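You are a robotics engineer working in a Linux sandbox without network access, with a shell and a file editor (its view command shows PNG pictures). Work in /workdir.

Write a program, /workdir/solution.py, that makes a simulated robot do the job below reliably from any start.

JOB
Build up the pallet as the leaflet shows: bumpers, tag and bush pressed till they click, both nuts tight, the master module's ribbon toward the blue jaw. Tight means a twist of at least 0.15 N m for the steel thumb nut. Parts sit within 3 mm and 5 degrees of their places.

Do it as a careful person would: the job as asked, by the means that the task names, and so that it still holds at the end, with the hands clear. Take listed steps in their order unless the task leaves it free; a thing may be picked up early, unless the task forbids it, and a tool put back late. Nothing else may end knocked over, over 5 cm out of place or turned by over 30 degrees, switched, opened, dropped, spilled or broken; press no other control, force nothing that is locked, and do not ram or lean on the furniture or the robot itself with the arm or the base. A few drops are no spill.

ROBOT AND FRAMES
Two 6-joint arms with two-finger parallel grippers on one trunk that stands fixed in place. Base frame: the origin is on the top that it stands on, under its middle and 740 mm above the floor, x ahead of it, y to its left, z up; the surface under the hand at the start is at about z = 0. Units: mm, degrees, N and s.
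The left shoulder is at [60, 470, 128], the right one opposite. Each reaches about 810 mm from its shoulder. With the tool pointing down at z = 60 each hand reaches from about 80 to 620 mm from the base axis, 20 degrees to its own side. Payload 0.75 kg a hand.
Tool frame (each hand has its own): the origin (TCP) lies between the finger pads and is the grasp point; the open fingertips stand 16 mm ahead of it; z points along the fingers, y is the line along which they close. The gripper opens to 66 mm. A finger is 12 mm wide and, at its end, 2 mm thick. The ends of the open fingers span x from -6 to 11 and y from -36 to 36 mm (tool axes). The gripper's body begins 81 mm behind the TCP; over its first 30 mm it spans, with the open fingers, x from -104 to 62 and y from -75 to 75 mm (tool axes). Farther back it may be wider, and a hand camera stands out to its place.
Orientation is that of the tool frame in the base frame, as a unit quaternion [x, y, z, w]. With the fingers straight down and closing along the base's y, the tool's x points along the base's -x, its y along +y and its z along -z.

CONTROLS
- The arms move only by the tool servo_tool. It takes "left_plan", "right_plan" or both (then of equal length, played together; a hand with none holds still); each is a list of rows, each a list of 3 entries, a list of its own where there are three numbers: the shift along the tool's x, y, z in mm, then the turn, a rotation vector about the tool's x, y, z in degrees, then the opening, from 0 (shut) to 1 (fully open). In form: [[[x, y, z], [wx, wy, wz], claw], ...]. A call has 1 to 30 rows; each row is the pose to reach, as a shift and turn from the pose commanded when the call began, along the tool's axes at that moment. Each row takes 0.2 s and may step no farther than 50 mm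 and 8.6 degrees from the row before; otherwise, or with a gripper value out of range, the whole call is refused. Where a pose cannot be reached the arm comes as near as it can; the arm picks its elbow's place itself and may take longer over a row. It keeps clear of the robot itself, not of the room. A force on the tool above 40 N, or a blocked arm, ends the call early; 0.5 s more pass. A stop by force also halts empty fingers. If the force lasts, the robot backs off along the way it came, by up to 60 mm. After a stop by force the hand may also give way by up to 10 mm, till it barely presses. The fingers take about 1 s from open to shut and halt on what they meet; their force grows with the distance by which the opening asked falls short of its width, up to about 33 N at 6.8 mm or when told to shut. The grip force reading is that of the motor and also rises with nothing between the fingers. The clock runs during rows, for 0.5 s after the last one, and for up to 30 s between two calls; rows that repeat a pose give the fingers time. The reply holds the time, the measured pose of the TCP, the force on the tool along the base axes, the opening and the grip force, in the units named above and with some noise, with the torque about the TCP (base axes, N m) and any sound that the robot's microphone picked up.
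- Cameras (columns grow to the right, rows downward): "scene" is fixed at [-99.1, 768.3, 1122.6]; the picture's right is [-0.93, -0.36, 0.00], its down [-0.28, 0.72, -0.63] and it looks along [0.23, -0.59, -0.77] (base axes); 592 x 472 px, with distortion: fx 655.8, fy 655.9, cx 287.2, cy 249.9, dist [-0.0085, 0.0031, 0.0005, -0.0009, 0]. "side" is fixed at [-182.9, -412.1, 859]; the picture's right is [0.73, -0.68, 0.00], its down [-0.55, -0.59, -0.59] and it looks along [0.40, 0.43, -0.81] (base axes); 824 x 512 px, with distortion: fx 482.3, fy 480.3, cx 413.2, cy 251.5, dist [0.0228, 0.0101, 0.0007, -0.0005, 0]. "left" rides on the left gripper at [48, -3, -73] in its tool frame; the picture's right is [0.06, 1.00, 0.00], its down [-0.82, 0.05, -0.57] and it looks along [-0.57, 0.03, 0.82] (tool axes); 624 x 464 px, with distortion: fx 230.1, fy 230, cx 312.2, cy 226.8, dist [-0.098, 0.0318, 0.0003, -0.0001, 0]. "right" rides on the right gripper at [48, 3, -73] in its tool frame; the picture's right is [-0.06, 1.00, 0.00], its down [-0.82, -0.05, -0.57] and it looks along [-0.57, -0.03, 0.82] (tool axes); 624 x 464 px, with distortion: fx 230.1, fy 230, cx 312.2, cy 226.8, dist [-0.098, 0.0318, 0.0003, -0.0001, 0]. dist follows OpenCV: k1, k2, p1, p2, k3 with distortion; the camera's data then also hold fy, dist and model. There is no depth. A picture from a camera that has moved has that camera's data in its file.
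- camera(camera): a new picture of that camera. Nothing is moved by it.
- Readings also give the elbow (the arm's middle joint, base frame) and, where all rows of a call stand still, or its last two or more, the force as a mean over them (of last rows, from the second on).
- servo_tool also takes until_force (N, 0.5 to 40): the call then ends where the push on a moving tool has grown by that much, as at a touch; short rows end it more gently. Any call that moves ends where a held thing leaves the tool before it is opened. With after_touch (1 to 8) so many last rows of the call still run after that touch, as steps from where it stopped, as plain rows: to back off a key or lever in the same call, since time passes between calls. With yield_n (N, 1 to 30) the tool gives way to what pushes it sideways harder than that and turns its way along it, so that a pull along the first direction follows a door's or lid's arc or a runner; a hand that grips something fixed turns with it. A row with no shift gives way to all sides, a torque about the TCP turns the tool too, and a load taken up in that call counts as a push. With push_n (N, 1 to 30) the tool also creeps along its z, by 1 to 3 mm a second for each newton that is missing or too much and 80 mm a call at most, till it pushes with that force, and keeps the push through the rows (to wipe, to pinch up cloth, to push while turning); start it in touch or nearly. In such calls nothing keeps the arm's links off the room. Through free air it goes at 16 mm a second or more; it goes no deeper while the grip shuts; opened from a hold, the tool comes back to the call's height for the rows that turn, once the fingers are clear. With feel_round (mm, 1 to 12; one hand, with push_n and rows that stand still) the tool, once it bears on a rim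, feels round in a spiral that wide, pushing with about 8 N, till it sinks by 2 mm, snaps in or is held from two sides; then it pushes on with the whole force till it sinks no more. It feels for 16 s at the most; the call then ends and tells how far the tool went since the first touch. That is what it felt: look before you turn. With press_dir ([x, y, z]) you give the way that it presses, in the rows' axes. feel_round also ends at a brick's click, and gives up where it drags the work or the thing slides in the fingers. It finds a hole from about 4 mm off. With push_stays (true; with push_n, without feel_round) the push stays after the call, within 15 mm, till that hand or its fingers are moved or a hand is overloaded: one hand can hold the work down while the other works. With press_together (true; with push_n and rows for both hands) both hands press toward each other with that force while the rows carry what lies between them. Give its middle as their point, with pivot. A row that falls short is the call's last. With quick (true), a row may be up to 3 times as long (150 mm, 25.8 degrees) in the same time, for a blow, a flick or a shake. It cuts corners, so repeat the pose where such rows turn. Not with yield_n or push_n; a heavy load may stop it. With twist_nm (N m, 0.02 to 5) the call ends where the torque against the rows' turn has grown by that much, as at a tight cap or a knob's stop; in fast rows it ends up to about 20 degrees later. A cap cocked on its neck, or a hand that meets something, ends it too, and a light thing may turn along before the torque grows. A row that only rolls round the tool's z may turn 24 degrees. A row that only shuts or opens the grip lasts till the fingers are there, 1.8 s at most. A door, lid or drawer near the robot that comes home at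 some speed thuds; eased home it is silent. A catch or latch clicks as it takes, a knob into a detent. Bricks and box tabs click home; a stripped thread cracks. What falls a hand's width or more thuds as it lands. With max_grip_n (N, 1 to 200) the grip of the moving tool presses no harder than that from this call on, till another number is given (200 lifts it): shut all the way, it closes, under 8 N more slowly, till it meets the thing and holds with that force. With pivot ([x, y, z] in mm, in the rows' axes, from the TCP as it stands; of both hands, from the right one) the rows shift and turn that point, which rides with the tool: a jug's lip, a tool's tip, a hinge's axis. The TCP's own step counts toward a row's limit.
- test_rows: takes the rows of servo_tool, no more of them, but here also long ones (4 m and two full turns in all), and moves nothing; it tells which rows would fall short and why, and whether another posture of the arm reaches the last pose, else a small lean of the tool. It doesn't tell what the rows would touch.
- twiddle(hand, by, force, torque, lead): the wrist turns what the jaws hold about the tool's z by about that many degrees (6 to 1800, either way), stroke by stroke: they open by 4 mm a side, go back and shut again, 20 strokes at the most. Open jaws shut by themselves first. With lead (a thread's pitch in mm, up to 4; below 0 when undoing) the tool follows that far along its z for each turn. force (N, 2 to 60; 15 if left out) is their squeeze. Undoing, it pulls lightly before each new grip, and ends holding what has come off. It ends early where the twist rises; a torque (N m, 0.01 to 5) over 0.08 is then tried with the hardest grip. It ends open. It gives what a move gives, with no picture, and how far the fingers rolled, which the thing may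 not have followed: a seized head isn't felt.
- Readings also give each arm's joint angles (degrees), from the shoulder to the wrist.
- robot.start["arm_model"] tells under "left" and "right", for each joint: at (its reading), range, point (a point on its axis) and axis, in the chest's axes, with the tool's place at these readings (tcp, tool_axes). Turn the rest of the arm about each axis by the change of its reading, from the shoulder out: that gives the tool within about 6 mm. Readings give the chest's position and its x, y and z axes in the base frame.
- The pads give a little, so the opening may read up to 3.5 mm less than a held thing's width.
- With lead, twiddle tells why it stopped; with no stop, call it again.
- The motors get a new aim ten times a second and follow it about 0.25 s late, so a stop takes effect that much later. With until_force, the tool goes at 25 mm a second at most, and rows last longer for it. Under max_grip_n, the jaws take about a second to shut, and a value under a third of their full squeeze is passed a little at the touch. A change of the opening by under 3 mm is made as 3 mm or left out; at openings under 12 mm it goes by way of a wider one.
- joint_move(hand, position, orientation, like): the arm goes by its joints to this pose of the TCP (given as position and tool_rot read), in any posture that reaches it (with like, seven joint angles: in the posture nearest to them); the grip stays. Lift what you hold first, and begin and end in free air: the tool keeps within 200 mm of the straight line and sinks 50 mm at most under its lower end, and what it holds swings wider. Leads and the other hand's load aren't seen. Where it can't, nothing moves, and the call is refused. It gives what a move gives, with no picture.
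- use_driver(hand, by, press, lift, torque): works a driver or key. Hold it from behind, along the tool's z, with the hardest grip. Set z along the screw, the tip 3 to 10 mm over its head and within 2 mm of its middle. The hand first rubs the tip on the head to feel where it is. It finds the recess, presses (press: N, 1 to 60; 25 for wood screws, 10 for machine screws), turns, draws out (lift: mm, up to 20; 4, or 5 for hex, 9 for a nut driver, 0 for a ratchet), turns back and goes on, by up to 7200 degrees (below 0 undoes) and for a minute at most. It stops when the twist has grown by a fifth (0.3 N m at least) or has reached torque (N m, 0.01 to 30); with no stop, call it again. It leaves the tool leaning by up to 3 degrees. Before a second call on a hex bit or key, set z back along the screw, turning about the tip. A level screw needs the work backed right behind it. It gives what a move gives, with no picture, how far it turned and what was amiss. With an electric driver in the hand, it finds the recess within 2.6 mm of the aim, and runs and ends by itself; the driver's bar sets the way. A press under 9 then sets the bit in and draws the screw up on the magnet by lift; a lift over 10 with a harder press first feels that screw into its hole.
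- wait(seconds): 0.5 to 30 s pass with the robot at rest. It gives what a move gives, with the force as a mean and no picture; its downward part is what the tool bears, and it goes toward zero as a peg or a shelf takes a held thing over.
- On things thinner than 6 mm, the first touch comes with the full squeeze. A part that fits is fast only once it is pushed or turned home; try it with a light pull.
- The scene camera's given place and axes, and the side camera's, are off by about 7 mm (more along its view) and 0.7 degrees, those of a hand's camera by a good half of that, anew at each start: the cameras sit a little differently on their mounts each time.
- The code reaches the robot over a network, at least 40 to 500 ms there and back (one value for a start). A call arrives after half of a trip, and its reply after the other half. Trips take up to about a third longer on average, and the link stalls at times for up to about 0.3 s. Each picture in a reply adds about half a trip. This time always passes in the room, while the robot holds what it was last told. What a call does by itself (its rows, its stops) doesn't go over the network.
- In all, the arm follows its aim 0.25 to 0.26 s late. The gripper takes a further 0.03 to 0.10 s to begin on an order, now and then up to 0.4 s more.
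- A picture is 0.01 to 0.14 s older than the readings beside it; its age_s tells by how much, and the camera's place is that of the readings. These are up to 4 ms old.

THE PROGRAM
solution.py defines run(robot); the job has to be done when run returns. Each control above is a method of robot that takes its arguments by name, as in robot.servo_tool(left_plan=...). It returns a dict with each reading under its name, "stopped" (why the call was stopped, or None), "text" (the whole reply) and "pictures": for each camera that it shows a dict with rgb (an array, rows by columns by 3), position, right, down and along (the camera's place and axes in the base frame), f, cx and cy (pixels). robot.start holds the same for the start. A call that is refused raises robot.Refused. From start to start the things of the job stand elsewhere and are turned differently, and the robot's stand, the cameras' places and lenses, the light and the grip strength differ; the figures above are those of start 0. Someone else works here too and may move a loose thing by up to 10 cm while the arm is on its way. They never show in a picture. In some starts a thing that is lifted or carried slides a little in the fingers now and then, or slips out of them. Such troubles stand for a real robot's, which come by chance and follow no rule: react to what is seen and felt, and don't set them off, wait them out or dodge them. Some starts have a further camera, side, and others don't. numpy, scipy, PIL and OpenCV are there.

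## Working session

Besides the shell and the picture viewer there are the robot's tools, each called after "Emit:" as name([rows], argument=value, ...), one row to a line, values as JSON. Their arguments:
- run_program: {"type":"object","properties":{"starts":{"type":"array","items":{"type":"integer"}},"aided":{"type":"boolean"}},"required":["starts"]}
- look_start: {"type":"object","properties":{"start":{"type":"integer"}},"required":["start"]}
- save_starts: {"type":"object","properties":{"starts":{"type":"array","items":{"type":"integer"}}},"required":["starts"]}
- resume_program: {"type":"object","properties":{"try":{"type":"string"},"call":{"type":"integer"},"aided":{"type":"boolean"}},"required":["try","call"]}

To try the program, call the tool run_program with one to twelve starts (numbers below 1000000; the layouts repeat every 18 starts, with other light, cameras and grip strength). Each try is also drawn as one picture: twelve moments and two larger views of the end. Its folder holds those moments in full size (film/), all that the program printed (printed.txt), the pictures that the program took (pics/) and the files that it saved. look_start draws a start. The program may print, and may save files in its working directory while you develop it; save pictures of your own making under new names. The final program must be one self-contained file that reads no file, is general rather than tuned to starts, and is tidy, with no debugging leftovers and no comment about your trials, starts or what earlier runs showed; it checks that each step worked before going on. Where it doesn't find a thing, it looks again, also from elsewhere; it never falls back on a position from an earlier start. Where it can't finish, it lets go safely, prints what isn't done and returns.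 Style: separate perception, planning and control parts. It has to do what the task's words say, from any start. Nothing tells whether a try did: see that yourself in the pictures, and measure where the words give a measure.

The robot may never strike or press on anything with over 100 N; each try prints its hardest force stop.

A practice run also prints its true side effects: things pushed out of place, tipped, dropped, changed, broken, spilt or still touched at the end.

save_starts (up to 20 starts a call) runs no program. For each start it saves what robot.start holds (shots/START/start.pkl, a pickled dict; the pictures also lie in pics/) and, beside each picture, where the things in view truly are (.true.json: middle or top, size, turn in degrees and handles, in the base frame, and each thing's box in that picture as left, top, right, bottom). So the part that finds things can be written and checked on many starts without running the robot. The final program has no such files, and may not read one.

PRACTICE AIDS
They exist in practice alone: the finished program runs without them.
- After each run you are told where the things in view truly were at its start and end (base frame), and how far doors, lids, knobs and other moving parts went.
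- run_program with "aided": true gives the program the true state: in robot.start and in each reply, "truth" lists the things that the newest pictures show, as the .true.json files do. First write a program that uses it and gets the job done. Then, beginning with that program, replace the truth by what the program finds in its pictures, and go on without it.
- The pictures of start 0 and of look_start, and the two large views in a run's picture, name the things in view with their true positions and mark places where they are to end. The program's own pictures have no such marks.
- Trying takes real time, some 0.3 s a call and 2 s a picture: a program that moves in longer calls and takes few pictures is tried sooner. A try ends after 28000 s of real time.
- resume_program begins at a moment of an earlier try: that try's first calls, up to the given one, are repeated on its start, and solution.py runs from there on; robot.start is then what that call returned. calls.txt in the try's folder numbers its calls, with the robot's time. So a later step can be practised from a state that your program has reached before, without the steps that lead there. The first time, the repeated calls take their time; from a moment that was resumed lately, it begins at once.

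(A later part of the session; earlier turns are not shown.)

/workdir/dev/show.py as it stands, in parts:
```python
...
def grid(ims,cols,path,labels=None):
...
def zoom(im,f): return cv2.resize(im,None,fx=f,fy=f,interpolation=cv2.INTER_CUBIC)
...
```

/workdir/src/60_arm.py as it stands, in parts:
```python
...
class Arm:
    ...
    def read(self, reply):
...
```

```bash
cd /workdir; cat src/47_workplace.py src/50_planning.py src/60_arm.py
```

```text
# ======================================================================================
# Perception: what is known of the workplace
# ======================================================================================

class Workplace:
    """The pallet with what is mounted on it, the loose parts, and where the table is bare."""

    BARE_CENTRE, BARE_RADIUS, BARE_PITCH = np.array([260.0, 0.0]), 240, 4.0
    LEAFLET_GAP = 170.0     # the leaflet stands at least this far behind the pallet's middle

    def __init__(self, calibration):
        self.calibration = calibration
        self.base_shape = pallet_shape()
        self.mounted = {}       # the pose of each step's part in the pallet's axes
        self.loose = []
        cells = int(2 * self.BARE_RADIUS / self.BARE_PITCH)
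        self.bare = np.zeros((cells, cells), bool)

    @property
    def pallet(self):
        return self.calibration.pallet

    def seat(self, step):
        if step.host is None:
            return self.pallet @ step.seat
        return self.pallet @ self.mounted[step.host] @ inverse(step.host.seat) @ step.seat

    def mounted_things(self, but=None):
        return [(step.kind.shape, self.pallet @ placed)
                for step, placed in self.mounted.items() if step is not but]

    def things(self, but=None):
        return ([(self.base_shape, self.pallet)] + self.mounted_things(but)
                + [(part.kind.shape, part.pose) for part in self.loose if part is not but])

    def over_pallet(self, position, margin=0.0):
        return np.abs(carry(inverse(self.pallet), position)[:2]).max() < 80 + margin

    def top_along(self, start, end, radius):
        """The height of the highest thing within the radius of a level way."""
        posts = [(part.position, part.kind.radius, part.position[2] + part.kind.height)
                 for part in self.loose]
        posts += [((self.pallet @ placed)[:3, 3], step.kind.radius, placed[2, 3] + step.kind.height)
                  for step, placed in self.mounted.items()]
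        posts += [(self.pallet[:3, 3], 115, 23)]
        posts += [(carry(self.pallet, (x, 0, 0)), 5, 50) for x in (-58, 58)]
        way, top = end[:2] - start[:2], 10.0
        for position, size, height in posts:
            share = np.clip((position[:2] - start[:2]) @ way / (way @ way + 1e-6), 0, 1)
            if norm(start[:2] + share * way - position[:2]) < radius + size:
                top = max(top, height)
        return top

    # ---- the pallet and what is on it

    def see_pallet(self, view, extra=()):
        """Follows the pallet, which slides when it is pushed; tells whether it was seen."""
        for slide in (0.7, 5.0):
            self.calibration.loosen(slide)
            if view.sight_pallet(self.base_shape, self.mounted_things() + list(extra)):
                return True
        return False

    def see_host(self, view, step, extra=()):
        """Measures where the part that carries a step's seat lies within its play."""
        host = step.host
        fit = view.fit(host.kind.shape, self.pallet @ self.mounted[host],
                       variances(0.5, 0.5, 0.2, 0.1, 0.1, 0.5 if host.kind.period else 0.1),
                       self.mounted_things(host) + list(extra))
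        trace("host", fit.support, fit.count, twist_between(self.pallet @ host.seat, fit.placed))  #dev
        if fit.support > host.kind.least and fit.count > 30:
            self.mount(host, fit.placed)

    def mount(self, step, placed):
        local = inverse(self.pallet) @ placed
        yaw = wrap(yaw_of(local), step.kind.period) if step.kind.period else 0.0
        self.mounted[step] = flat_pose(*local[:2, 3], step.seat[2, 3], yaw)

    def see_at_seat(self, view, step):
        """The step's part as it is seen at or near its seat, or None."""
        kind, things = step.kind, [(self.base_shape, self.pallet)] + self.mounted_things(step)
        spin = 2.0 if kind.period else 0.1
        fits = [view.fit(kind.shape, self.seat(step), spread, things)
                for spread in (variances(0.8, 0.8, 1.2, 1.5, 1.5, spin),
                               variances(3, 3, 4, 9, 9, 2 * spin))]
        trace("at seat", [(f.support, f.count, twist_between(self.seat(step), f.placed)) for f in fits])  #dev
        fit = fits[1] if fits[1].support > fits[0].support + 0.1 else fits[0]
        if fit.support > 0.8 * kind.least and view.has_colours(kind, fit.placed, True):
            return Part(kind, fit.placed, fit.spread, fit.support)
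        return None

    # ---- loose parts

    def see_parts(self, view, kinds):
        """Notes the parts of these kinds that lie about; returns them."""
        found = [part for part in find_parts(view, kinds) if not self.over_pallet(part.position)
                 and part.position[0] < self.pallet[0, 3] + self.LEAFLET_GAP]
        found = [part for part in found if not any(
            overlap(part, old) and old.kind is not part.kind and old.support > part.support
            for old in self.loose)]
        self.loose = found + [old for old in self.loose
                              if not any(overlap(part, old) for part in found)]
        trace("found", [(p.kind.name[-6:], p.support) for p in found])  #dev
        return found

    def see_again(self, view, part, slip):
        """Refines a part's pose, which may be off by `slip` more than thought; tells whether
        the part is still there."""
        kind = part.kind
        spread = part.spread + variances(slip, slip, slip / 2, slip / 6, slip / 6,
                                         slip / 2 if kind.period else 0.1)
        fit = view.fit(kind.shape, part.pose, spread, self.things(part))
        trace("again", kind.name, fit.support, fit.count, twist_between(part.pose, fit.placed))  #dev
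        if fit.support < 0.72:
            rivals = find_parts(view, [kind], part.position[2], part.position, kind.radius + 25)
            if any(rival.support > fit.support + 0.1 and overlap(rival, part)
                   and norm(rival.position[:2] - fit.placed[:2, 3]) > 2 for rival in rivals):
                return False
        if fit.support < 0.9 * kind.least or not view.has_colours(kind, fit.placed, True):
            return False
        part.pose, part.spread, part.support = fit.placed, fit.spread, fit.support
        return True

    # ---- the bare table

    def see_table(self, views):
        """Marks the cells that show the colour of the table behind the pallet."""
        tops = [TopView(view, 0, self.BARE_PITCH, self.BARE_CENTRE, self.BARE_RADIUS)
                for view in views]
        for top in tops:
            rows, columns = np.nonzero(top.valid)
            places = top.place(rows[:, None], columns[:, None])
            colours = top.image[top.valid]
            tints = colours / (colours.sum(1, keepdims=True) + 1)
            x, y = (places - self.pallet[:2, 3]).T
            beside = (np.abs(x) > 120) & (np.abs(x) < 160) & (np.abs(y) < 70)
            if beside.sum() > 40:
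                alike = np.linalg.norm(tints - np.median(tints[beside], axis=0), axis=1) < 0.035
                alike &= colours.sum(1) > 0.65 * np.median(colours[beside].sum(1))
                self.bare[self._cells(places[alike])] = True

    def _cells(self, places):
        cells = np.rint((places - self.BARE_CENTRE + self.BARE_RADIUS) / self.BARE_PITCH)
        cells = cells.astype(int).clip(0, len(self.bare) - 1)
        return cells[..., 1], cells[..., 0]

    def room_at(self, places):
        """How far the table is bare round these places."""
        bare = cv2.medianBlur(self.bare.astype(np.uint8), 3)
        room = cv2.distanceTransform(np.pad(bare[1:-1, 1:-1], 1), cv2.DIST_L2, 5)
        room = room[self._cells(places)] * self.BARE_PITCH
        for part in self.loose:
            room = np.minimum(room, np.linalg.norm(places - part.position[:2], axis=-1)
                              - part.kind.radius)
        return room


# ======================================================================================
# Planning: which hand takes which part where, and how it is turned
# ======================================================================================

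PICK_GAP, RELEASE_GAP = 16.0, 11.0      # how much wider than a part the fingers open
NEVER = 1000.0                          # the cost of what can't be done


def grasp_on(kind, placed, grip):
    """The tool's pose for taking a part, turned by `grip` against it. A nut is held on the
    axis that the wrist rolls about, other parts in the middle of the fingertips."""
    middle = 0.0 if kind is NUT else TIP_X
    foot = carry(placed, (0, 0, kind.height / 2)) - (0, 0, kind.height / 2)
    return flat_pose(*foot, yaw_of(placed) + grip) @ pose((middle, 0, kind.hold + TIP_Z)) @ DOWN


def equal_turns(kind):
    return np.arange(0, 360, kind.period or 15)


def finger_points(opening):
    """Points round the lower part of both fingers, in the tool's axes."""
    return np.array([(x, side * (opening / 2 + y), TIP_Z - up)
                     for up in (0, 7, 14, 22, 32, 45) for side in (1, -1)
                     for x in (-1.5 - 0.37 * up, TIP_X, 8.4 + 0.2 * up)
                     for y in (0.1 * up, 2 + 0.44 * up)])


class Transfer:
    """A hand takes a part, whose axes are first turned by `source_turn`, with the given grip.
    It goes to a step's seat, turned by `seat_turn`, or else to a spot on the table."""

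    def __init__(self, cost, side, part, grip, source_turn, step=None, seat_turn=0.0, spot=None):
        self.cost, self.side, self.part, self.grip = cost, side, part, grip
        self.source_turn, self.step, self.seat_turn, self.spot = source_turn, step, seat_turn, spot


class Planner:
    BODY = np.array([(x, y, -81) for x in np.linspace(-104, 75, 7) for y in np.linspace(-75, 75, 7)])

    def __init__(self, workplace, chains):
        self.workplace, self.chains = workplace, chains

    def strain(self, side, tool, least_slack=0.0):
        """A cost for how near a pose comes to the arm's limits, the robot or the leaflet."""
        chain = self.chains[side]
        roll = abs(wrap(yaw_of(tool @ DOWN) - chain.heading(tool[:3, 3])))
        slack = chain.slack(pose((0, 0, 12)) @ tool)
        if roll > 166 or slack < least_slack:
            return NEVER
        body = carry(tool, self.BODY)
        gaps = [np.linalg.norm(body[:, :2] - centre, axis=1).min() - radius
                for centre, radius in (((0, 0), 45), (chain.shoulder[:2], 80))]
        behind = body - self.workplace.pallet[:3, 3]
        gaps.append((self.workplace.LEAFLET_GAP + 0.3 * body[:, 2] - behind[:, 0]
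                     + np.maximum(np.abs(behind[:, 1]) - 260, 0)).min())
        return (2 * sum(max(10 - gap, 0) for gap in gaps) + 0.3 * max(roll - 150, 0)
                + 0.3 * max(40 - slack, 0) + 0.01 * (600 - slack))

    def crowding(self, tool, opening, things):
        """A cost for how near the open fingers come to other things."""
        points = carry(tool, finger_points(opening))
        gap = min([shape.clearance(carry(inverse(placed), points)).min()
                   for shape, placed in things if norm(placed[:2, 3] - tool[:2, 3]) < 170] + [99])
        return 2 * max(6 - gap, 0) + 10 * max(1 - gap, 0)

    def grasp_costs(self, side, kind, placed, grip, gap, things, least_slack=0.0):
        """The cost of holding a part at a pose, for each turn that leaves it the same."""
        costs = []
        for angle in equal_turns(kind):
            tool = grasp_on(kind, placed @ flat_pose(0, 0, 0, angle), grip)
            cost = self.strain(side, tool, least_slack)
            if cost < NEVER:
                cost += self.crowding(tool, min(kind.width + gap, FULL_OPENING), things)
            costs.append(cost)
        return np.array(costs)

    def seat_costs(self, side, step, grip):
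        """As above at a seat, where the camera should stand over the pallet's middle."""
        kind, seat = step.kind, self.workplace.seat(step)
        costs = self.grasp_costs(side, kind, seat, grip, RELEASE_GAP,
                                 self.workplace.mounted_things(step.host), 10)
        entry = pose((0, 0, step.entry - seat[2, 3])) @ grasp_on(kind, seat, grip)
        costs += NEVER * (self.chains[side].slack(entry) < 10)
        x, y = step.seat[:2, 3]
        askew = np.abs(wrap(equal_turns(kind) + grip - np.arctan2(y, x) / RAD))
        return costs + askew * (0.08 if np.hypot(x, y) > 30 else 0.0)

    def pick_costs(self, side, part, grip):
        return self.grasp_costs(side, part.kind, part.pose, grip, PICK_GAP,
                                self.workplace.things(part))

    def ways(self, kind):
        return [(side, grip) for side in self.chains
                for grip in ((0, 180) if kind.period == 360 else (0,))]

    def next_transfer(self, steps):
        """The easiest transfer that does one of the steps, or else prepares it; or None."""
        kind = steps[0].kind
        parts = [part for part in self.workplace.loose if part.kind is kind]
        turns, direct = equal_turns(kind), []
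        picks = {(part, way): self.pick_costs(way[0], part, way[1]) + 10 * (1 - part.support)
                 for part in parts for way in self.ways(kind)}
        seats = {(step, way): self.seat_costs(way[0], step, way[1])
                 for step in steps for way in self.ways(kind)}
        for (part, way), pick in picks.items():
            for step in steps:
                swing = (yaw_of(self.workplace.seat(step)) + turns[None]
                         - yaw_of(part.pose) - turns[:, None])
                costs = pick[:, None] + seats[step, way][None] + 0.015 * np.abs(wrap(swing))
                first, second = np.unravel_index(costs.argmin(), costs.shape)
                direct.append(Transfer(costs.min(), way[0], part, way[1], turns[first], step,
                                       turns[second]))
        best = min(direct, key=lambda transfer: transfer.cost, default=None)
        if best is None or best.cost < 60:
            return best
        onward = {way: min(seats[step, way].min() for step in steps) for way in self.ways(kind)}
        relay = self.relay(kind, picks, onward)
        best = relay if relay and relay.cost + 25 < best.cost else best
        return best if best.cost < NEVER else None

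    def relay(self, kind, picks, onward):
        """The easiest transfer to a bare spot from which a hand can go on to a seat."""
        things, turns, best = self.workplace.things(), equal_turns(kind), None
        for spot, tightness in self.bare_spots(kind):
            there = {(side, grip): self.grasp_costs(side, kind, spot, grip, PICK_GAP, things)
                     for side, grip in onward}
            rest = tightness + min(there[way].min() + onward[way] for way in onward)
            for (part, way), pick in picks.items():
                cost = pick.min() + there[way].min() + rest
                if best is None or cost < best.cost:
                    best = Transfer(cost, way[0], part, way[1], turns[pick.argmin()],
                                    spot=spot @ flat_pose(0, 0, 0, turns[there[way].argmin()]))
        return best

    def bare_spots(self, kind):
        """Poses on the bare table within both hands' reach, each with a cost for tightness."""
        x, y = np.meshgrid(np.arange(110, 420, 8.0), np.arange(-120, 121, 8.0))
        places = np.c_[x.ravel(), y.ravel()]
        slack = np.array([min(chain.slack(hand_pose((*place, 45), 0))
                              for chain in self.chains.values()) for place in places])
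        places, slack = places[slack > 5], slack[slack > 5]
        wide = min(kind.width + PICK_GAP, FULL_OPENING) / 2 + 4
        outline = np.array([(i * kind.length / 2, j * kind.breadth / 2, 0)
                            for i in np.linspace(-1, 1, 9) for j in (-1, 0, 1)]
                           + [(i, j * wide, 0) for i in (-6, 6) for j in (-1, 1)])
        spots = []
        for yaw in range(0, kind.period or 1, 15):
            if kind.period:
                room = self.workplace.room_at(
                    places[:, None] + carry(flat_pose(0, 0, 0, yaw), outline)[:, :2]).min(1)
            else:
                room = self.workplace.room_at(places) - wide
            tightness = 2 * np.maximum(16 - room, 0) + NEVER * (room < 4)
            rank = (tightness + 0.3 * np.maximum(40 - slack, 0)
                    + np.maximum(165 - np.linalg.norm(places, axis=1), 0))
            spots += [(flat_pose(*places[k], 0, yaw), tightness[k])
                      for k in np.argsort(rank)[:3 if kind.period else 8] if rank[k] < NEVER]
        return spots


# ======================================================================================
# Control: one arm
# ======================================================================================

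class Arm:
    """Moves the tool to true poses. Each joint trails its aim by an amount that depends on
    the way it last went, so the aim is set joint by joint, with that play taken up."""

    ROW_MM, ROW_DEG = 46.0, 8.0

    def __init__(self, robot, side, chain, calibration):
        self.robot, self.side, self.chain, self.calibration = robot, side, chain, calibration
        self.opening = FULL_OPENING
        self.read(robot.start)
        self.aim = self.angles.copy()
        self.bias = np.zeros(6)
        self.sounds = []

    # ---- readings

    def read(self, reply):
        side = self.side
        self.reply = reply
        told = np.array(reply[side + "_joint angles"], float)[Chain.JOINTS]
        T, J = self.chain.forward(told)
        rotation = Rotation.from_quat(reply[side + "_tool_rot"]).as_matrix()
        miss = np.r_[reply[side + "_position"] - T[:3, 3], turn_vector(rotation @ T[:3, :3].T)]
        weight = np.array([1, 1, 1, 1.5, 1.5, 1.5])[:, None]
        self.angles = told + np.linalg.solve(J.T @ (weight * J) + 2 * np.eye(6),
                                             (weight * J).T @ miss)
        self.width = float(reply[side + "_gripper_width"])
        self.grip_force = float(reply[side + "_gripper_force"])
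        self.force = np.array(reply[side + "_wrist_force"], float)
        self.torque = np.array(reply[side + "_torque"], float)
        return reply

    def listen(self, reply):
        if reply.get("heard"):
            self.sounds.append(str(reply["heard"]))

    def view_in(self, reply):
        return View(Picture(reply["pictures"][self.side]), self.calibration, self.side,
                    self.angles, self.width)

    def look(self):
        reply = self.robot.camera(camera=self.side)
        self.robot.note(angles=self.angles, width=self.width, side=self.side, cal=self.calibration.values.copy())  #dev
        self.listen(reply)
        return self.view_in(reply)

    @property
    def tool(self):
        return self.calibration.tool(self.side, self.angles)

    def angles_for(self, goal, near):
        """The readings at which the tool is truly at the goal."""
        offsets = self.calibration.offsets(self.side, near)
        true = self.chain.solve(goal, near + offsets)
        return true - self.calibration.offsets(self.side, true - offsets)

    # ---- the joints' play

    def play(self, angles):
        """How far each joint stands from its aim when it rises, and when it falls."""
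        shoulder, elbow = -self.chain.forward(angles)[1][2, 1:3] / RAD / 300
        rising = np.array([-0.18, 0.12 * shoulder - 0.15, -0.1, -0.18, -0.3, -0.25])
        falling = np.array([0.15, 1.58 * shoulder + 0.1, 0.9 * elbow, 0.2, 0.25, 0.2])
        return rising + self.bias, falling + self.bias

    def learn_play(self, before):
        rising, falling = self.play(self.angles)
        lag, went = self.angles - self.aim, self.angles - before
        edge = np.where(went > 0, rising, falling)
        moved = np.abs(went) > (0.1, 0.25, 0.25, 0.4, 0.4, 0.4)
        self.bias += 0.7 * np.where(moved, lag - edge, lag - np.clip(lag, rising, falling))

    def resync(self):
        """After the robot has changed its aim by itself."""
        self.bias[:] = 0
        self.aim = self.angles - np.mean(self.play(self.angles), axis=0)

    # ---- moving

    def send(self, aims, **options):
        """Plays a list of joint aims as rows."""
        claw = float(np.clip(self.opening / FULL_OPENING, 0, 1))
        steps, last = [], self.aim
        for aim in aims:
            step = twist_between(self.chain.place(last), self.chain.place(aim))
            count = int(max(norm(step[:3]) / self.ROW_MM, norm(step[3:]) / self.ROW_DEG)) + 1
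            steps += [last + (aim - last) * (k + 1) / count for k in range(count)]
            last = aim
        for first in range(0, len(steps), 30):
            origin, before = self.chain.place(self.aim), self.angles
            twists = [twist_between(origin, self.chain.place(aim))
                      for aim in steps[first:first + 30]]
            rows = [[t[:3].tolist(), t[3:].tolist(), claw] for t in twists]
            reply = self.read(self.robot.servo_tool(**{self.side + "_plan": rows}, **options))
            self.aim = steps[first:first + 30][-1]
            self.listen(reply)
            if reply["stopped"] or any("out of reach" in key for key in reply):
                self.resync()
                return False
        return True

    def aims_along(self, path, ignore):
        """Aims that lead the joints through a list of readings; the first takes up play."""
        aims, here, aim = [], self.angles, self.aim
        for angles in path:
            change = angles - here
            going = np.abs(change) > ignore
            lag = np.where(change > 0, *self.play(angles))
            if not aims:
                aims.append(np.where(going, here - lag, aim))
            here = np.where(going, angles, here)
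            aim = np.where(going, angles - lag, aim)
            aims.append(aim)
        return aims

    def path_to(self, goals, speed):
        """Readings along straight lines through the goals, with the wrist kept in range."""
        path, start, angles = [], self.tool, self.angles
        for goal in goals:
            ends = []
            for T in (start, goal):
                yaw = yaw_of(T @ DOWN)
                lean = turn_vector(T[:3, :3] @ hand_pose((0, 0, 0), yaw)[:3, :3].T)
                ends.append(np.r_[T[:3, 3], lean, wrap(yaw - self.chain.heading(T[:3, 3]))])
            change = twist_between(start, goal)
            count = int(max(norm(change[:3]) / speed, norm(change[3:]) / 6.0,
                            abs(ends[1][6] - ends[0][6]) / 7.0)) + 1
            for k in range(count):
                mix = ends[0] + (ends[1] - ends[0]) * (k + 1) / count
                T = hand_pose(mix[:3], mix[6] + self.chain.heading(mix[:3]))
                angles = self.angles_for(pose(mix[:3], turn(mix[3:6]) @ T[:3, :3]), angles)
                path.append(angles)
            start = goal
        return path

    def move(self, *goals, speed=30.0, opening=None, rest=1):
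        """Goes through the goals in free air; tells whether nothing stopped the arm."""
        if opening is not None:
            self.opening = opening
        path = self.path_to(goals, speed)
        before = path[-2] if len(path) > 1 else self.angles
        aims = self.aims_along(path, (0.02, 0.04, 0.04, 0.1, 0.1, 0.1))
        done = self.send(aims + aims[-1:] * rest)
        if done:
            self.learn_play(before)
        return done

    def nudge(self, shift, spin=0.0):
        """Adds a small shift and turn about the upright, both in base axes, to the aim."""
        J = self.chain.forward(self.angles + self.calibration.offsets(self.side, self.angles))[1]
        change = np.linalg.solve(J, np.r_[shift, 0, 0, spin])
        aim = self.aim + change
        reversed_aim = self.angles + change - np.where(change > 0, *self.play(self.angles))
        if np.sign(change[0]) * (reversed_aim[0] - aim[0]) > 0 and abs(change[0]) > 0.06:
            aim[0] = reversed_aim[0]
        return self.send([aim])

    def set_opening(self, opening):
        self.opening = opening
        return self.send([self.aim])

    def bearing(self):
        """The upward force on the tool, as the shoulder's torque tells it."""
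        wrist = carry(self.tool, self.chain.wrist) - self.chain.shoulder
        outward = wrist[:2] / norm(wrist[:2])
        return self.force[2] - self.force[:2] @ outward * wrist[2] / norm(wrist[:2])
```

```bash
cd /workdir; cat dev/common.py dev/exp13.py dev/exp14.py dev/load.py dev/show.py dev/brief.py
```

```text
import pickle, time
np.set_printoptions(precision=2, suppress=True, linewidth=200)
def setup(robot):
    s=robot.start; chest=np.array([0,0,128.])
    chains={h:Chain(s['arm_model'][h],chest) for h in ('left','right')}
    mounts={h:inverse(pose(s[h+'_position'],Rotation.from_quat(s[h+'_tool_rot']).as_matrix()))@Picture(s['pictures'][h]).given for h in chains}
    cal=Calibration(chains,mounts)
    return cal,{h:Arm(robot,h,chains[h],cal) for h in chains}
PAL=pallet_shape()
def snap(A): return A.robot.camera(camera=A.side)['pictures'][A.side]
def see_fingers(A,pic):
    f=Fit(pic,gripper_shape(A.width),*A.calibration.expectation(A.side,None))
    if f.support>.5: A.calibration.add(A.side,None,f)
    return f
def see_pallet(A,pic,extra=[]):
    cal=A.calibration; others=[(gripper_shape(A.width),inverse(cal.mount(A.side)),1.0)]+extra
    g,sp=cal.expectation(A.side,A.angles); f=Fit(pic,PAL,g,sp,others)
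    if f.count:
        tc=inverse(cal.mount(A.side)); d=twist_between(inverse(g)@tc,inverse(f.pose)@tc)
        if f.support<.55 or f.surprise>3: print(A.side,'pallet support %.2f n %d surprise %.1f'%(f.support,f.count,f.surprise),d)
    if f.support>.45: cal.add(A.side,A.angles,f)
    return f
def dev_find_pallet(A,pic):
    cam=A.calibration.camera(A.side,A.angles)
    m=cv2.morphologyEx((pic.smooth.max(2)<105).astype(np.uint8),cv2.MORPH_CLOSE,np.ones((7,7))); best=None
    g=np.stack(np.meshgrid(np.arange(-95,96,10),np.arange(-95,96,10),[14]),-1).reshape(-1,3); ins=np.abs(g[:,:2]).max(1)<80
    for dx in np.arange(200,340,8):
        for dy in np.arange(-60,60,8)+A.tool[1,3]:
            for yaw in np.arange(-106,-73,4):
                T=inverse(cam)@flat_pose(dx,dy,0,yaw); u=np.round(pic.project(carry(T,g))).astype(int)
                ok=pic.inside(u)&(u[:,1]<190); e=(m[u[ok,1],u[ok,0]]>0)==ins[ok]; sc=e.sum()-2*(~e).sum()
                if best is None or sc>best[0]: best=(sc,T)
    others=[(gripper_shape(A.width),inverse(A.calibration.mount(A.side)),1.0)]
    f=Fit(pic,PAL,best[1],variances(5,5,6,3,3,2.5),others); f=Fit(pic,PAL,f.pose,variances(2,2,3,1.5,1.5,1),others)
    print('found pallet',f.support,f.count)
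    if not any(s[1] is not None for s in A.calibration.sightings): A.calibration.expect_pallet(cam@f.pose)
    A.calibration.add(A.side,A.angles,f)
def lean(T,v): return pose(T[:3,3],turn(v)@T[:3,:3])
def dev_calibrate(A,c):
    see_fingers(A,Picture(A.robot.start['pictures'][A.side]))
    A.move(hand_pose((c[0]+15,c[1],140),0),rest=2); pic=Picture(snap(A)); dev_find_pallet(A,pic)
    c=A.calibration.pallet[:3,3]; h=A.chain.heading(c); u=turn((0,0,h))[:,0]; v=turn((0,0,h))[:,1]
    for p,yaw,l in ((c-u*60+(0,0,130),h,-v*20),(c+(0,0,110),h+90,u*18),(c+u*10+(0,0,100),h-90,-u*18),(c-u*20+(0,0,100),h+150,v*5)):
        A.move(lean(hand_pose(p,yaw),l),rest=2); pic=Picture(snap(A)); see_pallet(A,pic); 
    print(A.side,A.calibration._own(A.side),A.calibration.values[-3:])
class Logged:
    def __init__(s,robot): s.r=robot; s.start=robot.start; s.Refused=robot.Refused; s.log=[]; s.tag=''
    def __getattr__(s,n):
        f=getattr(s.r,n)
        def g(**k):
            r=f(**k); s.log.append(dict(call=n,args=k,reply=r,tag=s.tag)); return r
        return g
    def note(s,**k): s.log[-1].update(k)
    def save(s): pickle.dump(s.log,open('log.pkl','wb'))
def things(r):
    t=r['truth']; return t['things'] if isinstance(t,dict) else t
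def spread_in(T,cov_world_axes):
    R=np.kron(np.eye(2),T[:3,:3]); return R.T@cov_world_axes@R
def see_part(A,pic,kind,W,cov,extra=[]):
    cal=A.calibration; cam=cal.camera(A.side,A.angles)
    f=Fit(pic,kind.shape,inverse(cam)@W,cov,[(gripper_shape(A.width),inverse(cal.mount(A.side)),1.0)]+extra)
    W2=cam@f.pose; print('  see',kind.name,'sup %.2f n %d'%(f.support,f.count),twist_between(W,W2),np.sqrt(np.diag(f.spread)) if f.count else '')
    return W2,(f.spread if f.count else cov)+variances(.2,.2,.2,.1,.1,.1)
def extra_keys(r):
    return {k:v for k,v in r.items() if not k.startswith(('left_','right_','chest','left j','right j')) and k not in('text','pictures','truth','time') and v is not None}
def fine(A,goal,steps=(2.0,1,.45,.15,0),show=True):
    """slanted monotonic approach"""
    q=A.angles_for(goal,A.angles); d=q-A.angles_for(pose((0,0,14))@goal,q)
    m=np.array([.45,.8,.8,.8,.8,.8]); d=np.where(d<0,-1,1)*np.maximum(np.abs(d),m)
    for k,s in enumerate(steps):
        tgt=q-s*d; before=A.angles
        if k==0: A.move(A.calibration.tool(A.side,tgt))
        else:
            A.send([A.aim+np.where((tgt-A.angles)*d>0,tgt-A.angles,0)]*2 if k>1 else A.aims_along([tgt],0.01)+A.aims_along([tgt],0.01)[-1:]); 
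        A.robot.note(q=A.angles,aim=A.aim,tgt=tgt)
        if show and k: print('   fine',s,A.tool[:3,3]-A.calibration.tool(A.side,tgt)[:3,3],A.angles-tgt)
    A.learn_play(q-d)
def run(robot):
    robot=Logged(robot)
    try: main(robot)
    finally: robot.save()
SEATS=[(BUMPER,(-66,-66,14),23,'left',1),(TAG,(-26,-58,14),17.9,'left',1),(PILLAR,(-58,0,14),49.3,'left',0),
 (TARGET,(26,-58,14),23,'right',0),(BUSH,(0,58,14),17.9,'right',1),(PILLAR,(58,0,14),49.3,'right',0)]
def main(robot):
    global PAL
    cal,arms=setup(robot); truth=list(things(robot.start)); rng=np.random.default_rng(0)
    ctr={h:np.mean([t['centre'] for t in truth if (t['centre'][1]>0)==(h=='left')],0) for h in arms}
    home=lambda A:A.move(pose((0,0,max(0,130-A.tool[2,3])))@A.tool,hand_pose((ctr[A.side][0]+30,ctr[A.side][1],150),0))
    home(arms['left'])
    todo=SEATS[:3] if abs(robot.start['left_position'][1]-64.7)<3 else SEATS[3:]
    for A in arms.values(): dev_calibrate(A,np.array([265,(ctr['left'][1]+ctr['right'][1])/2-20,0.])); home(A)
    for n,(K,seat,entry,side,finish) in enumerate(todo):
        A=arms[side]; print('=====',K.name,seat)
        t=[t for t in truth if t['name']==K.name and (t['centre'][1]>0)==(side=='left')][0]; truth.remove(t)
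        S=lambda:cal.pallet@pose(seat)
        toward=np.arctan2(*(S()[:2,3]-cal.pallet[:2,3])[::-1])/RAD; hd=A.chain.heading(S()[:3,3])
        for again in range(3):
            W=flat_pose(*t['centre'][:2],4,t['yaw']); hp=A.chain.heading(W[:3,3])
            if K.period==0:
                yaw=hd+np.clip(wrap(toward-hd),-150,150); W=flat_pose(*W[:3,3],wrap(hp*.5)); g=0
            else:
                opts=[(abs(wrap(t['yaw']+g-hp))>160 or abs(wrap(yaw_of(S())+g+f-hd))>160,abs(wrap(yaw_of(S())+g+f-toward))*(norm(seat[:2])>30)+.3*abs(wrap(t['yaw']+g-hp))+.3*abs(wrap(yaw_of(S())+g+f-hd)),g,f) for g in K.grips for f in ((0,180) if K.period==180 else (0,))]
                _,_,g,f=min(opts); yaw=yaw_of(S())+g+f
            width=K.grips[g]; robot.tag=f'pick{n}'
            cov=variances(4,4,2,.7,.7,1.5 if K.period else .1)
            grasp=lambda W: flat_pose(*W[:3,3],yaw_of(W)+g)@pose((0 if K is NUT else TIP_X,0,K.hold+TIP_Z))@DOWN
            A.move(pose((0,0,100))@grasp(W),pose((0,0,60))@grasp(W),opening=min(66,width+18))
            W,cov=see_part(A,Picture(snap(A)),K,W,cov)
            A.move(pose((0,0,K.height-K.hold+8))@grasp(W)); W,cov=see_part(A,Picture(snap(A)),K,W,cov)
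            t2=min([u for u in things(robot.log[-1]['reply']) if u['name']==K.name],key=lambda u:norm(np.array(u['centre'])-t['centre']))
            if norm(np.array(t2['centre'])-t['centre'])<2: break
            t=t2; print('moved',t)
        A.move(grasp(W),speed=10)
        A.opening=0; A.send([A.aim]); print('closed',A.width,A.grip_force,twist_between(grasp(W),A.tool))
        H=inverse(A.tool)@W; H[1,3]=0
        A.move(pose((0,0,110))@A.tool); robot.tag=f'place{n}'
        def goal(h,off=(0,0)):
            if K.period: return cal.pallet@flat_pose(seat[0]+off[0],seat[1]+off[1],h,f)@inverse(H)
            T=hand_pose((0,0,0),yaw); up=(T@H)[:3,2]; T=pose(rotation=turn(np.cross(up,(0,0,1))/RAD))@T
            return pose((cal.pallet@pose((seat[0]+off[0],seat[1]+off[1],h)))[:3,3]-(T@H)[:3,3])@T
        def look(hcov=variances(1,1,1,3,3,1 if K.period else .1)):
            nonlocal H
            cal.loosen(1.0); pic=Picture(snap(A))
            ft=Fit(pic,K.shape,inverse(cal.mount(side))@H,hcov,[(gripper_shape(A.width),inverse(cal.mount(A.side)),1.0)]); H=cal.mount(side)@ft.pose
            fp=see_pallet(A,pic,[(K.shape,ft.pose,1.5)]); return 'look %.2f %.2f tilt %.1f H %s pal %s rel %s'%(ft.support,fp.support,tilt_of(H@DOWN),H[:3,3],cal.values[-3:],rel())
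        def rel():
            P=inverse(cal.pallet@pose(seat))@A.tool@H; return np.r_[P[:2,3],P[2,3]+seat[2]-entry,wrap(yaw_of(P),180) if K.period else 0]
        def still(n,**k):
            t0=A.reply['time']; r=A.read(robot.servo_tool(**{side+'_plan':[[[0,0,0],[0,0,0],0]]*n},**k)); return '%.1fs'%(r['time']-t0),extra_keys(r)
        cal.loosen(1,side)
        A.move(goal(100),goal(entry+50)); print(look())
        if n==0:
            for k,(rows,p) in enumerate(((1,3),(1,3),(2,3),(1,6))):
                if rel()[2]<20: break
                print(' creep',rel(),still(rows,push_n=p),rel(),'%.1f'%A.bearing())
            A.resync()
        for k,r in enumerate([0,0,0,2,2,3,3] if n==0 else [0,0,2,3]):
            a=rng.uniform(0,6.3); off=r*np.array([np.cos(a),np.sin(a)])
            A.move(goal(entry+14,off)); A.move(goal(entry+4,off),speed=5)
            print(' try',off,look(variances(.5,.5,.5,1,1,.3)),'%.1f'%A.bearing())
            if r==0: print('   creep',still(3,push_n=3),rel(),'%.1f'%A.bearing())
            if rel()[2]>-2.5: print('   feel',still(3,push_n=5,feel_round=4),rel(),'%.1f'%A.bearing())
            print('   ',look(variances(1,1,1,7,7,1)))
            A.resync(); A.move(pose((0,0,14-rel()[2]))@A.tool)
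        A.move(goal(entry+14)); print(look()); A.move(goal(entry+4),speed=5)
        print('   last feel',still(3,push_n=14 if finish else 5,feel_round=4),rel(),'%.1f'%A.bearing()); A.resync()
        print('   ',look(variances(1,1,1,7,7,1)))
        A.opening=min(66,width+10); A.send([A.aim]); A.move(pose((0,0,40))@A.tool)
        def after():
            cal.loosen(1); pic=Picture(snap(A)); see_pallet(A,pic,[(K.shape,inverse(cal.camera(side,A.angles))@S(),1.5)])
            W,_=see_part(A,pic,K,S(),variances(1,1,1.5,1,1,1))
            print([(t['centre'],t['foot_top_z'],t['tilt']) for t in things(robot.log[-1]['reply']) if t['name']==K.name and norm(np.array(t['centre'][:2])-S()[:2,3])<30])
        after()
        if finish and K is not BUMPER:
            A.opening=16 if K is BUSH else 0; A.send([A.aim]); H=pose((TIP_X,0,TIP_Z+K.height))@DOWN; entry=seat[2]
            A.move(goal(seat[2]+12)); A.move(goal(seat[2]+5),speed=5); print('top',rel(),A.width)
            for i in range(14):
                A.move(pose((0,0,0))@A.tool) if False else None
                q=A.angles_for(pose((0,0,-3))@A.tool,A.angles); A.send([A.aim+q-A.angles])
                print('  press',rel(),'%.1f'%A.bearing(),A.width,A.reply.get('heard') or '')
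                if A.reply.get('heard') or A.bearing()>32 or A.reply['stopped']: break
            A.move(pose((0,0,30))@A.tool); A.opening=40; A.send([A.aim]); after()
        PAL=Shape().add(PAL,np.eye(4)); PAL.add(K.shape,pose(seat))
        A.move(pose((0,0,130-A.tool[2,3]))@A.tool)
def look(A):
    v=View(Picture(snap(A)),A.calibration,A.side,A.angles,A.width); A.robot.note(angles=A.angles,width=A.width,side=A.side); return v
def calibrate(A,centre):
    cal=A.calibration
    h=A.chain.heading(centre); u,v,_=turn((0,0,h)).T
    c=np.r_[centre[:2],0]-u*max(0,A.chain.span(centre)-500)
    first=True
    for p,yaw,l in ((c+u*10+(0,0,150),h,v*0),(c-u*60+(0,0,130),h,-v*20),(c+(0,0,110),h+90,u*18),(c+u*10+(0,0,100),h-90,-u*18),(c-u*20+(0,0,100),h-150*np.sign(h),v*5)):
        A.move(lean(hand_pose(p,yaw),l),rest=2); view=look(A)
        if first:
            f=find_pallet(view,PAL); print(A.side,'found',f and (f.support,f.count))
            if f: cal.add(A.side,A.angles,f); first=False
        else: print(view.sight_pallet(PAL),end=' ')
    print(A.side,cal._own(A.side),cal.values[-3:],A.reply['stopped'])
def main(robot):
    cal,arms=setup(robot); truth=list(things(robot.start))
    views=[View(Picture(robot.start['pictures'][A.side]),cal,A.side,A.angles,A.width) for A in arms.values()]
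    print([v.sight_fingers().support for v in views])
    fits=[f for f in (find_pallet(v,PAL) for v in views) if f]
    cal.expect_pallet(max(fits,key=lambda f:f.count).placed); c=cal.pallet[:3,3]
    sg={'left':1,'right':-1}
    park=lambda A:A.move(pose((0,0,max(0,150-A.tool[2,3])))@A.tool,hand_pose((c[0]+10,c[1]+290*sg[A.side],190),0),speed=40)
    park(arms['right'])
    for A in arms.values(): calibrate(A,c); park(A)
    cal.loosen(0); c=cal.pallet[:3,3]
    for A in arms.values():
        robot.tag='survey'; look(A)
        mine=[t for t in truth if (t['centre'][1]>c[1])==(A.side=='left')]
        m=np.mean([t['centre'] for t in mine],0); h=A.chain.heading(m)
        A.move(hand_pose((m[0]+15,m[1],130),0)); look(A)
        A.move(hand_pose((m[0],m[1],110),h+sg[A.side]*100)); look(A)
        robot.tag='hover'
        for t in mine:
            if t['name'] in ('steel thumb nut','nest plate','master module','switch target','lens sleeve'):
                y=wrap(t['yaw']-h,180)+h
                A.move(hand_pose((*t['centre'][:2],70),y),opening=66 if t['name']=='nest plate' else 42); look(A)
        A.opening=66; park(A)
    robot.note(cal=cal.values,mounts=cal.mounts,truth0=truth,model=robot.start['arm_model'])
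import glob,pickle,sys,os,json,time
for f in sorted(glob.glob('/workdir/src/[0-8]*.py')): exec(compile(open(f).read(),f,'exec'))
exec(open('/workdir/dev/show.py').read())
np.set_printoptions(precision=2,suppress=True,linewidth=200)
def draw(pic,outs,f=2,crop=None):
    im=zoom(pic.rgb,f).copy()
    for o in outs:
        if not o.count: continue
        off,w=o.matches(np.zeros(o.count),0.8)
        for p,ww in zip(o.pixels,w):
            cv2.circle(im,tuple(np.round(((p+.5)*f-.5)*8).astype(int)),6,(0,255,0) if ww>.4 else (255,0,0),-1,cv2.LINE_AA,3)
    if crop is not None: im=im[int(crop[1]*f):int(crop[3]*f),int(crop[0]*f):int(crop[2]*f)]
    return im
import cv2,numpy as np
def grid(ims,cols,path,labels=None):
    h=max(i.shape[0] for i in ims); w=max(i.shape[1] for i in ims)
    rows=(len(ims)+cols-1)//cols
    G=np.zeros((rows*h,cols*w,3),np.uint8)
    for k,i in enumerate(ims):
        if i.ndim==2: i=np.dstack([i]*3)
        y,x=(k//cols)*h,(k%cols)*w
        G[y:y+i.shape[0],x:x+i.shape[1]]=i
        if labels is not None: cv2.putText(G,str(labels[k]),(x+4,y+16),0,0.5,(255,0,255),1,cv2.LINE_AA)
    cv2.imwrite(path,G[:,:,::-1])
def zoom(im,f): return cv2.resize(im,None,fx=f,fy=f,interpolation=cv2.INTER_CUBIC)
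COL=[(0,0,220),(220,0,0),(0,150,0),(200,0,200),(0,150,150),(120,120,0)]
def plot(series,w=260,h=220,title='',line=True):
    im=np.full((h,w,3),255,np.uint8)
    series=[(np.arange(len(s)),np.asarray(s,float)) if not isinstance(s,tuple) else (np.asarray(s[0],float),np.asarray(s[1],float)) for s in series]
    X=np.concatenate([s[0] for s in series]); Y=np.concatenate([s[1] for s in series])
    x0,x1,y0,y1=X.min(),X.max()+1e-9,Y.min(),Y.max()+1e-9
    f=lambda x,y:(int(35+(x-x0)/(x1-x0)*(w-42)),int(h-16-(y-y0)/(y1-y0)*(h-32)))
    st=10**np.floor(np.log10((y1-y0)/2)); st*= 5 if (y1-y0)/st>14 else (2 if (y1-y0)/st>7 else 1)
    for y in np.arange(np.ceil(y0/st),y1/st)*st:
        cv2.line(im,f(x0,y),f(x1,y),(215,215,215)); cv2.putText(im,f'{y:.3g}',(0,f(x0,y)[1]+4),0,.35,(0,0,0))
    cv2.putText(im,f'{x0:.3g}',(30,h-3),0,.35,(0,0,0)); cv2.putText(im,f'{x1:.3g}',(w-35,h-3),0,.35,(0,0,0)); cv2.putText(im,title,(40,11),0,.4,(0,0,0))
    for k,(x,y) in enumerate(series):
        P=[f(a,b) for a,b in zip(x,y)]
        if line: cv2.polylines(im,[np.array(P)],False,COL[k%6],1,cv2.LINE_AA)
        for p in P: cv2.circle(im,p,2,COL[k%6],-1)
    return im
import sys,re
out=[]
for l in open(sys.argv[1]):
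    l=re.sub(r' +',' ',l.rstrip()).replace('[ ','[').replace(' ]',']')
    l=re.sub(r"'stopped': 'stopped in row \d+ \(\w+ hand\): (.{0,38})[^']*'",r'\1',l)
    l=re.sub(r", 'stopped in row[^']*': '[^']*'",'',l); l=re.sub(r"'the \w+ tool went since the first touch'",'went',l)
    l=re.sub(r' 0\.\]',']',l)
    if l.startswith(' see'): l=l[:l.rfind('[')]
    if l.startswith((' [',' press',' down')): out[-1]+=' |'+l.replace('press','p')
    else: out.append(l)
print('\n'.join(out))
```

View /workdir/start0/pics/000_scene.png

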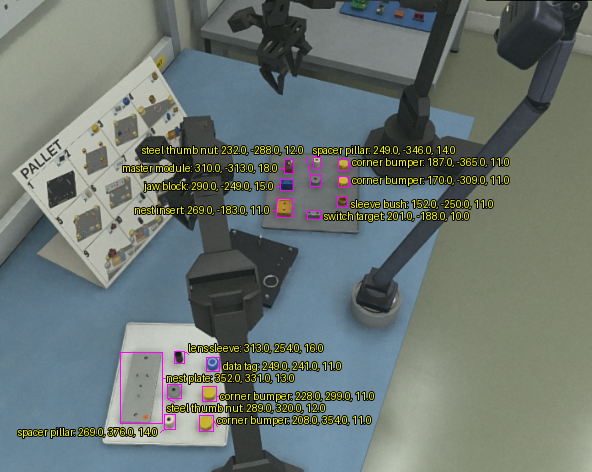

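```bash
cd /workdir; ls -lat pics | head -50; ls runs; ls runs/015_start102 runs/015_start102/pics 2>/dev/null | head -30; cat shots/0/pics/000_scene.true.json | head -c 5000
```

```text
total 8
drwxr-xr-x 8 agent agent 4096 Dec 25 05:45 ..
drwxr-xr-x 2 agent agent 4096 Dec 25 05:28 .
002_start3
003_start0
004_start0
005_start0
005_start1
006_start0
006_start1
007_start0
008_start0
009_start0
010_start0
010_start5
011_start0
011_start5
012_start0
013_start0
013_start1
014_start0
014_start1
015_start102
015_start104
015_start105
015_start106
015_start110
015_start111
015_start114
015_start117
runs/015_start102:
calls.txt
film
film.png
log.pkl
pics
printed.txt
solution.py

runs/015_start102/pics:
000_left.json
000_left.png
000_right.json
000_right.png
000_scene.json
000_scene.png
000_side.json
000_side.png
004_left.json
004_left.png
006_left.json
006_left.png
009_left.json
009_left.png
013_left.json
013_left.png
017_left.json
017_left.png
021_right.json
021_right.png
{"time_s": 0.0, "things": [{"name": "switch target", "centre": [201.0, -188.0, 10.0], "size": [30.0, 14.0, 12.0], "yaw": 17.0, "tilt": 0, "foot_top_z": [4.0, 16.0], "box": [307, 210, 320, 219]}, {"name": "spacer pillar", "centre": [269.0, 376.0, 14.0], "size": [18.0, 18.0, 20.0], "yaw": -70.0, "tilt": 0, "foot_top_z": [4.0, 24.0], "box": [164, 414, 175, 429]}, {"name": "spacer pillar", "centre": [249.0, -346.0, 14.0], "size": [18.0, 18.0, 20.0], "yaw": -73.0, "tilt": 0, "foot_top_z": [4.0, 24.0], "box": [313, 157, 320, 168]}, {"name": "nest plate", "centre": [352.0, 331.0, 13.0], "size": [142.0, 54.0, 17.0], "yaw": -70.0, "tilt": 0, "foot_top_z": [4.0, 21.0], "box": [120, 352, 162, 423]}, {"name": "nest insert", "centre": [269.0, -183.0, 11.0], "size": [44.0, 32.0, 14.0], "yaw": -73.0, "tilt": 0, "foot_top_z":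 [4.0, 18.0], "box": [276, 198, 292, 217]}, {"name": "jaw block", "centre": [290.0, -249.0, 15.0], "size": [15.0, 30.0, 21.0], "yaw": -73.0, "tilt": 0, "foot_top_z": [4.0, 25.0], "box": [280, 179, 293, 190]}, {"name": "master module", "centre": [310.0, -313.0, 18.0], "size": [34.0, 22.0, 27.0], "yaw": 107.0, "tilt": 0, "foot_top_z": [4.0, 31.0], "box": [284, 159, 293, 173]}, {"name": "lens sleeve", "centre": [313.0, 254.0, 16.0], "size": [15.0, 15.0, 23.0], "yaw": -70.0, "tilt": 0, "foot_top_z": [4.0, 27.0], "box": [174, 351, 184, 363]}, {"name": "corner bumper", "centre": [208.0, 354.0, 11.0], "size": [24.0, 24.0, 14.0], "yaw": -70.0, "tilt": 0, "foot_top_z": [4.0, 18.0], "box": [199, 415, 213, 431]}, {"name": "corner bumper", "centre": [187.0, -365.0, 11.0], "size": [24.0, 24.0, 14.0], "yaw": -73.0, "tilt": 0, "foot_top_z": [4.0, 18.0], "box": [338, 159, 348, 170]}, {"name": "corner bumper", "centre": [228.0, 299.0, 11.0], "size": [24.0, 24.0, 14.0], "yaw": -70.0, "tilt": 0, "foot_top_z": [4.0, 18.0], "box": [202, 386, 216, 401]}, {"name": "corner bumper", "centre": [170.0, -309.0, 11.0], "size": [24.0, 24.0, 14.0], "yaw": -73.0, "tilt": 0, "foot_top_z": [4.0, 18.0], "box": [338, 176, 348, 187]}, {"name": "steel thumb nut", "centre": [289.0, 320.0, 12.0], "size": [26.0, 26.0, 15.0], "yaw": -70.0, "tilt": 0, "foot_top_z": [4.0, 19.0], "box": [167, 384, 181, 398]}, {"name": "steel thumb nut", "centre": [232.0, -288.0, 12.0], "size": [26.0, 26.0, 15.0], "yaw": -73.0, "tilt": 0, "foot_top_z": [4.0, 19.0], "box": [310, 175, 321, 186]}, {"name": "data tag", "centre": [249.0, 241.0, 11.0], "size": [24.0, 24.0, 13.0], "yaw": -70.0, "tilt": 0, "foot_top_z": [4.0, 17.0], "box": [206, 357, 219, 371]}, {"name": "sleeve bush", "centre": [152.0, -250.0, 11.0], "size": [22.0, 22.0, 14.0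], "yaw": -73.0, "tilt": 0, "foot_top_z": [4.0, 18.0], "box": [337, 196, 347, 207]}]}
```

```bash
cd /workdir; ls /tmp/*.png /tmp/*/*.png 2>/dev/null | head -60; ls runs/002_start3/pics runs/003_start0/pics | head -80
```

```text
/tmp/a.png
/tmp/b.png
/tmp/c.png
/tmp/d.png
/tmp/d0.png
/tmp/e0.png
/tmp/left.png
/tmp/right.png
/tmp/side0.png
/tmp/side1.png
/tmp/side2.png
/tmp/z.png
runs/002_start3/pics:
000_left.json
000_left.png
000_right.json
000_right.png
000_scene.json
000_scene.png
000_side.json
000_side.png

runs/003_start0/pics:
000_left.json
000_left.png
000_right.json
000_right.png
000_scene.json
000_scene.png
000_side.json
000_side.png
002_left.json
002_left.png
004_left.json
004_left.png
007_left.json
007_left.png
009_left.json
009_left.png
011_left.json
011_left.png
013_left.json
013_left.png
019_right.json
019_right.png
021_right.json
021_right.png
023_right.json
023_right.png
026_right.json
026_right.png
028_right.json
028_right.png
030_right.json
030_right.png
```

```bash
cd /workdir; python3 - <<'E'
import glob,cv2,numpy as np
exec(open('dev/show.py').read())
fs=sorted(glob.glob('runs/003_start0/pics/0*left.png'))+sorted(glob.glob('runs/003_start0/pics/0*right.png'))+sorted(glob.glob('runs/004_start0/pics/0*left.png'))
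ims=[cv2.resize(cv2.imread(f)[:,:,::-1],None,fx=.33,fy=.33) for f in fs[:36]]
grid(ims,6,'/tmp/a.png',[f[5:8]+f[-13:-4] for f in fs[:36]])
E
```

```text
(no output)
```

View /tmp/a.png

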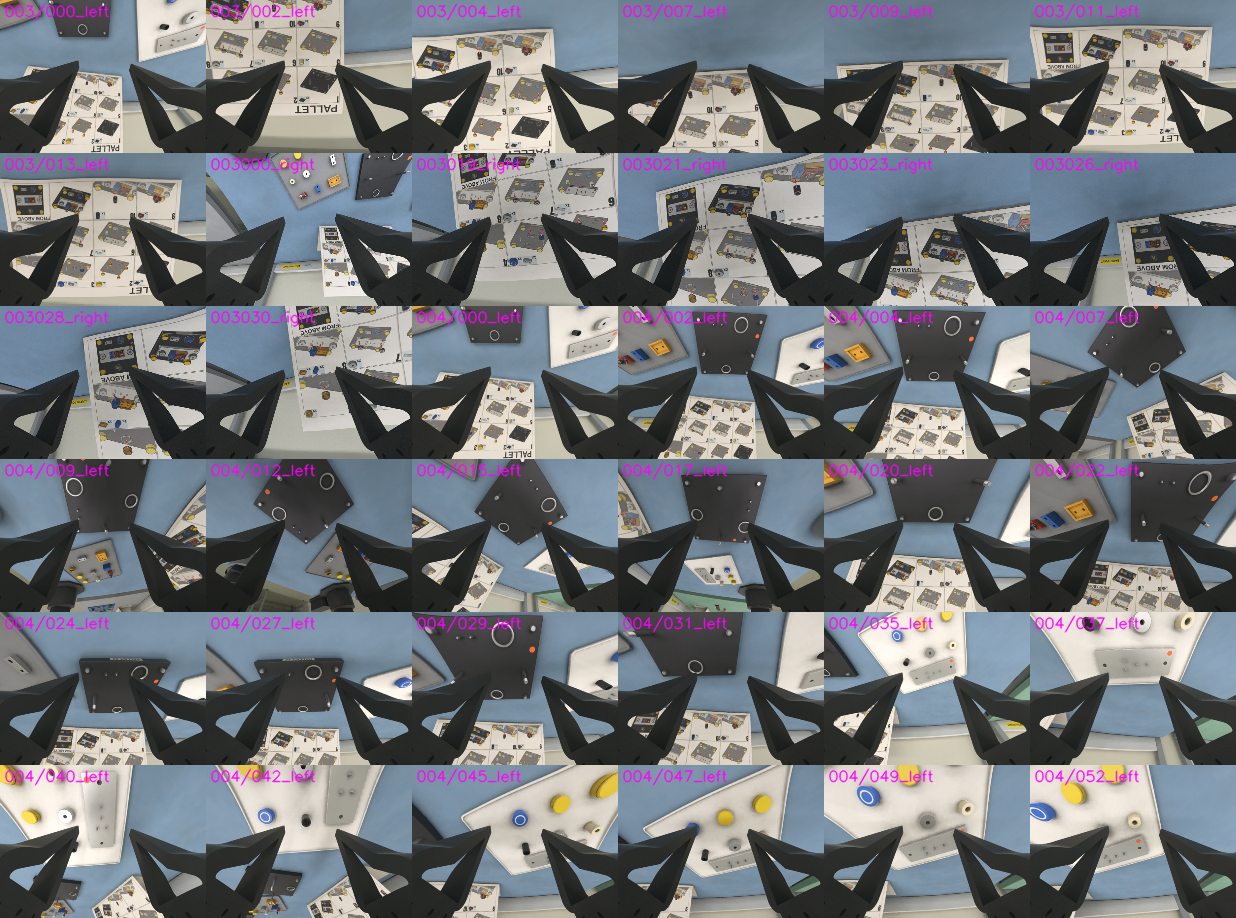

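```bash
cd /workdir; python3 - <<'E'
import glob,cv2,numpy as np
exec(open('dev/show.py').read())
fs=['runs/003_start0/pics/002_left.png','runs/003_start0/pics/019_right.png','runs/003_start0/pics/004_left.png','runs/003_start0/pics/021_right.png']
ims=[zoom(cv2.imread(f)[::-1,::-1,::-1].copy(),1.4) for f in fs]
grid(ims,2,'/tmp/a.png')
E
```

```text
(no output)
```

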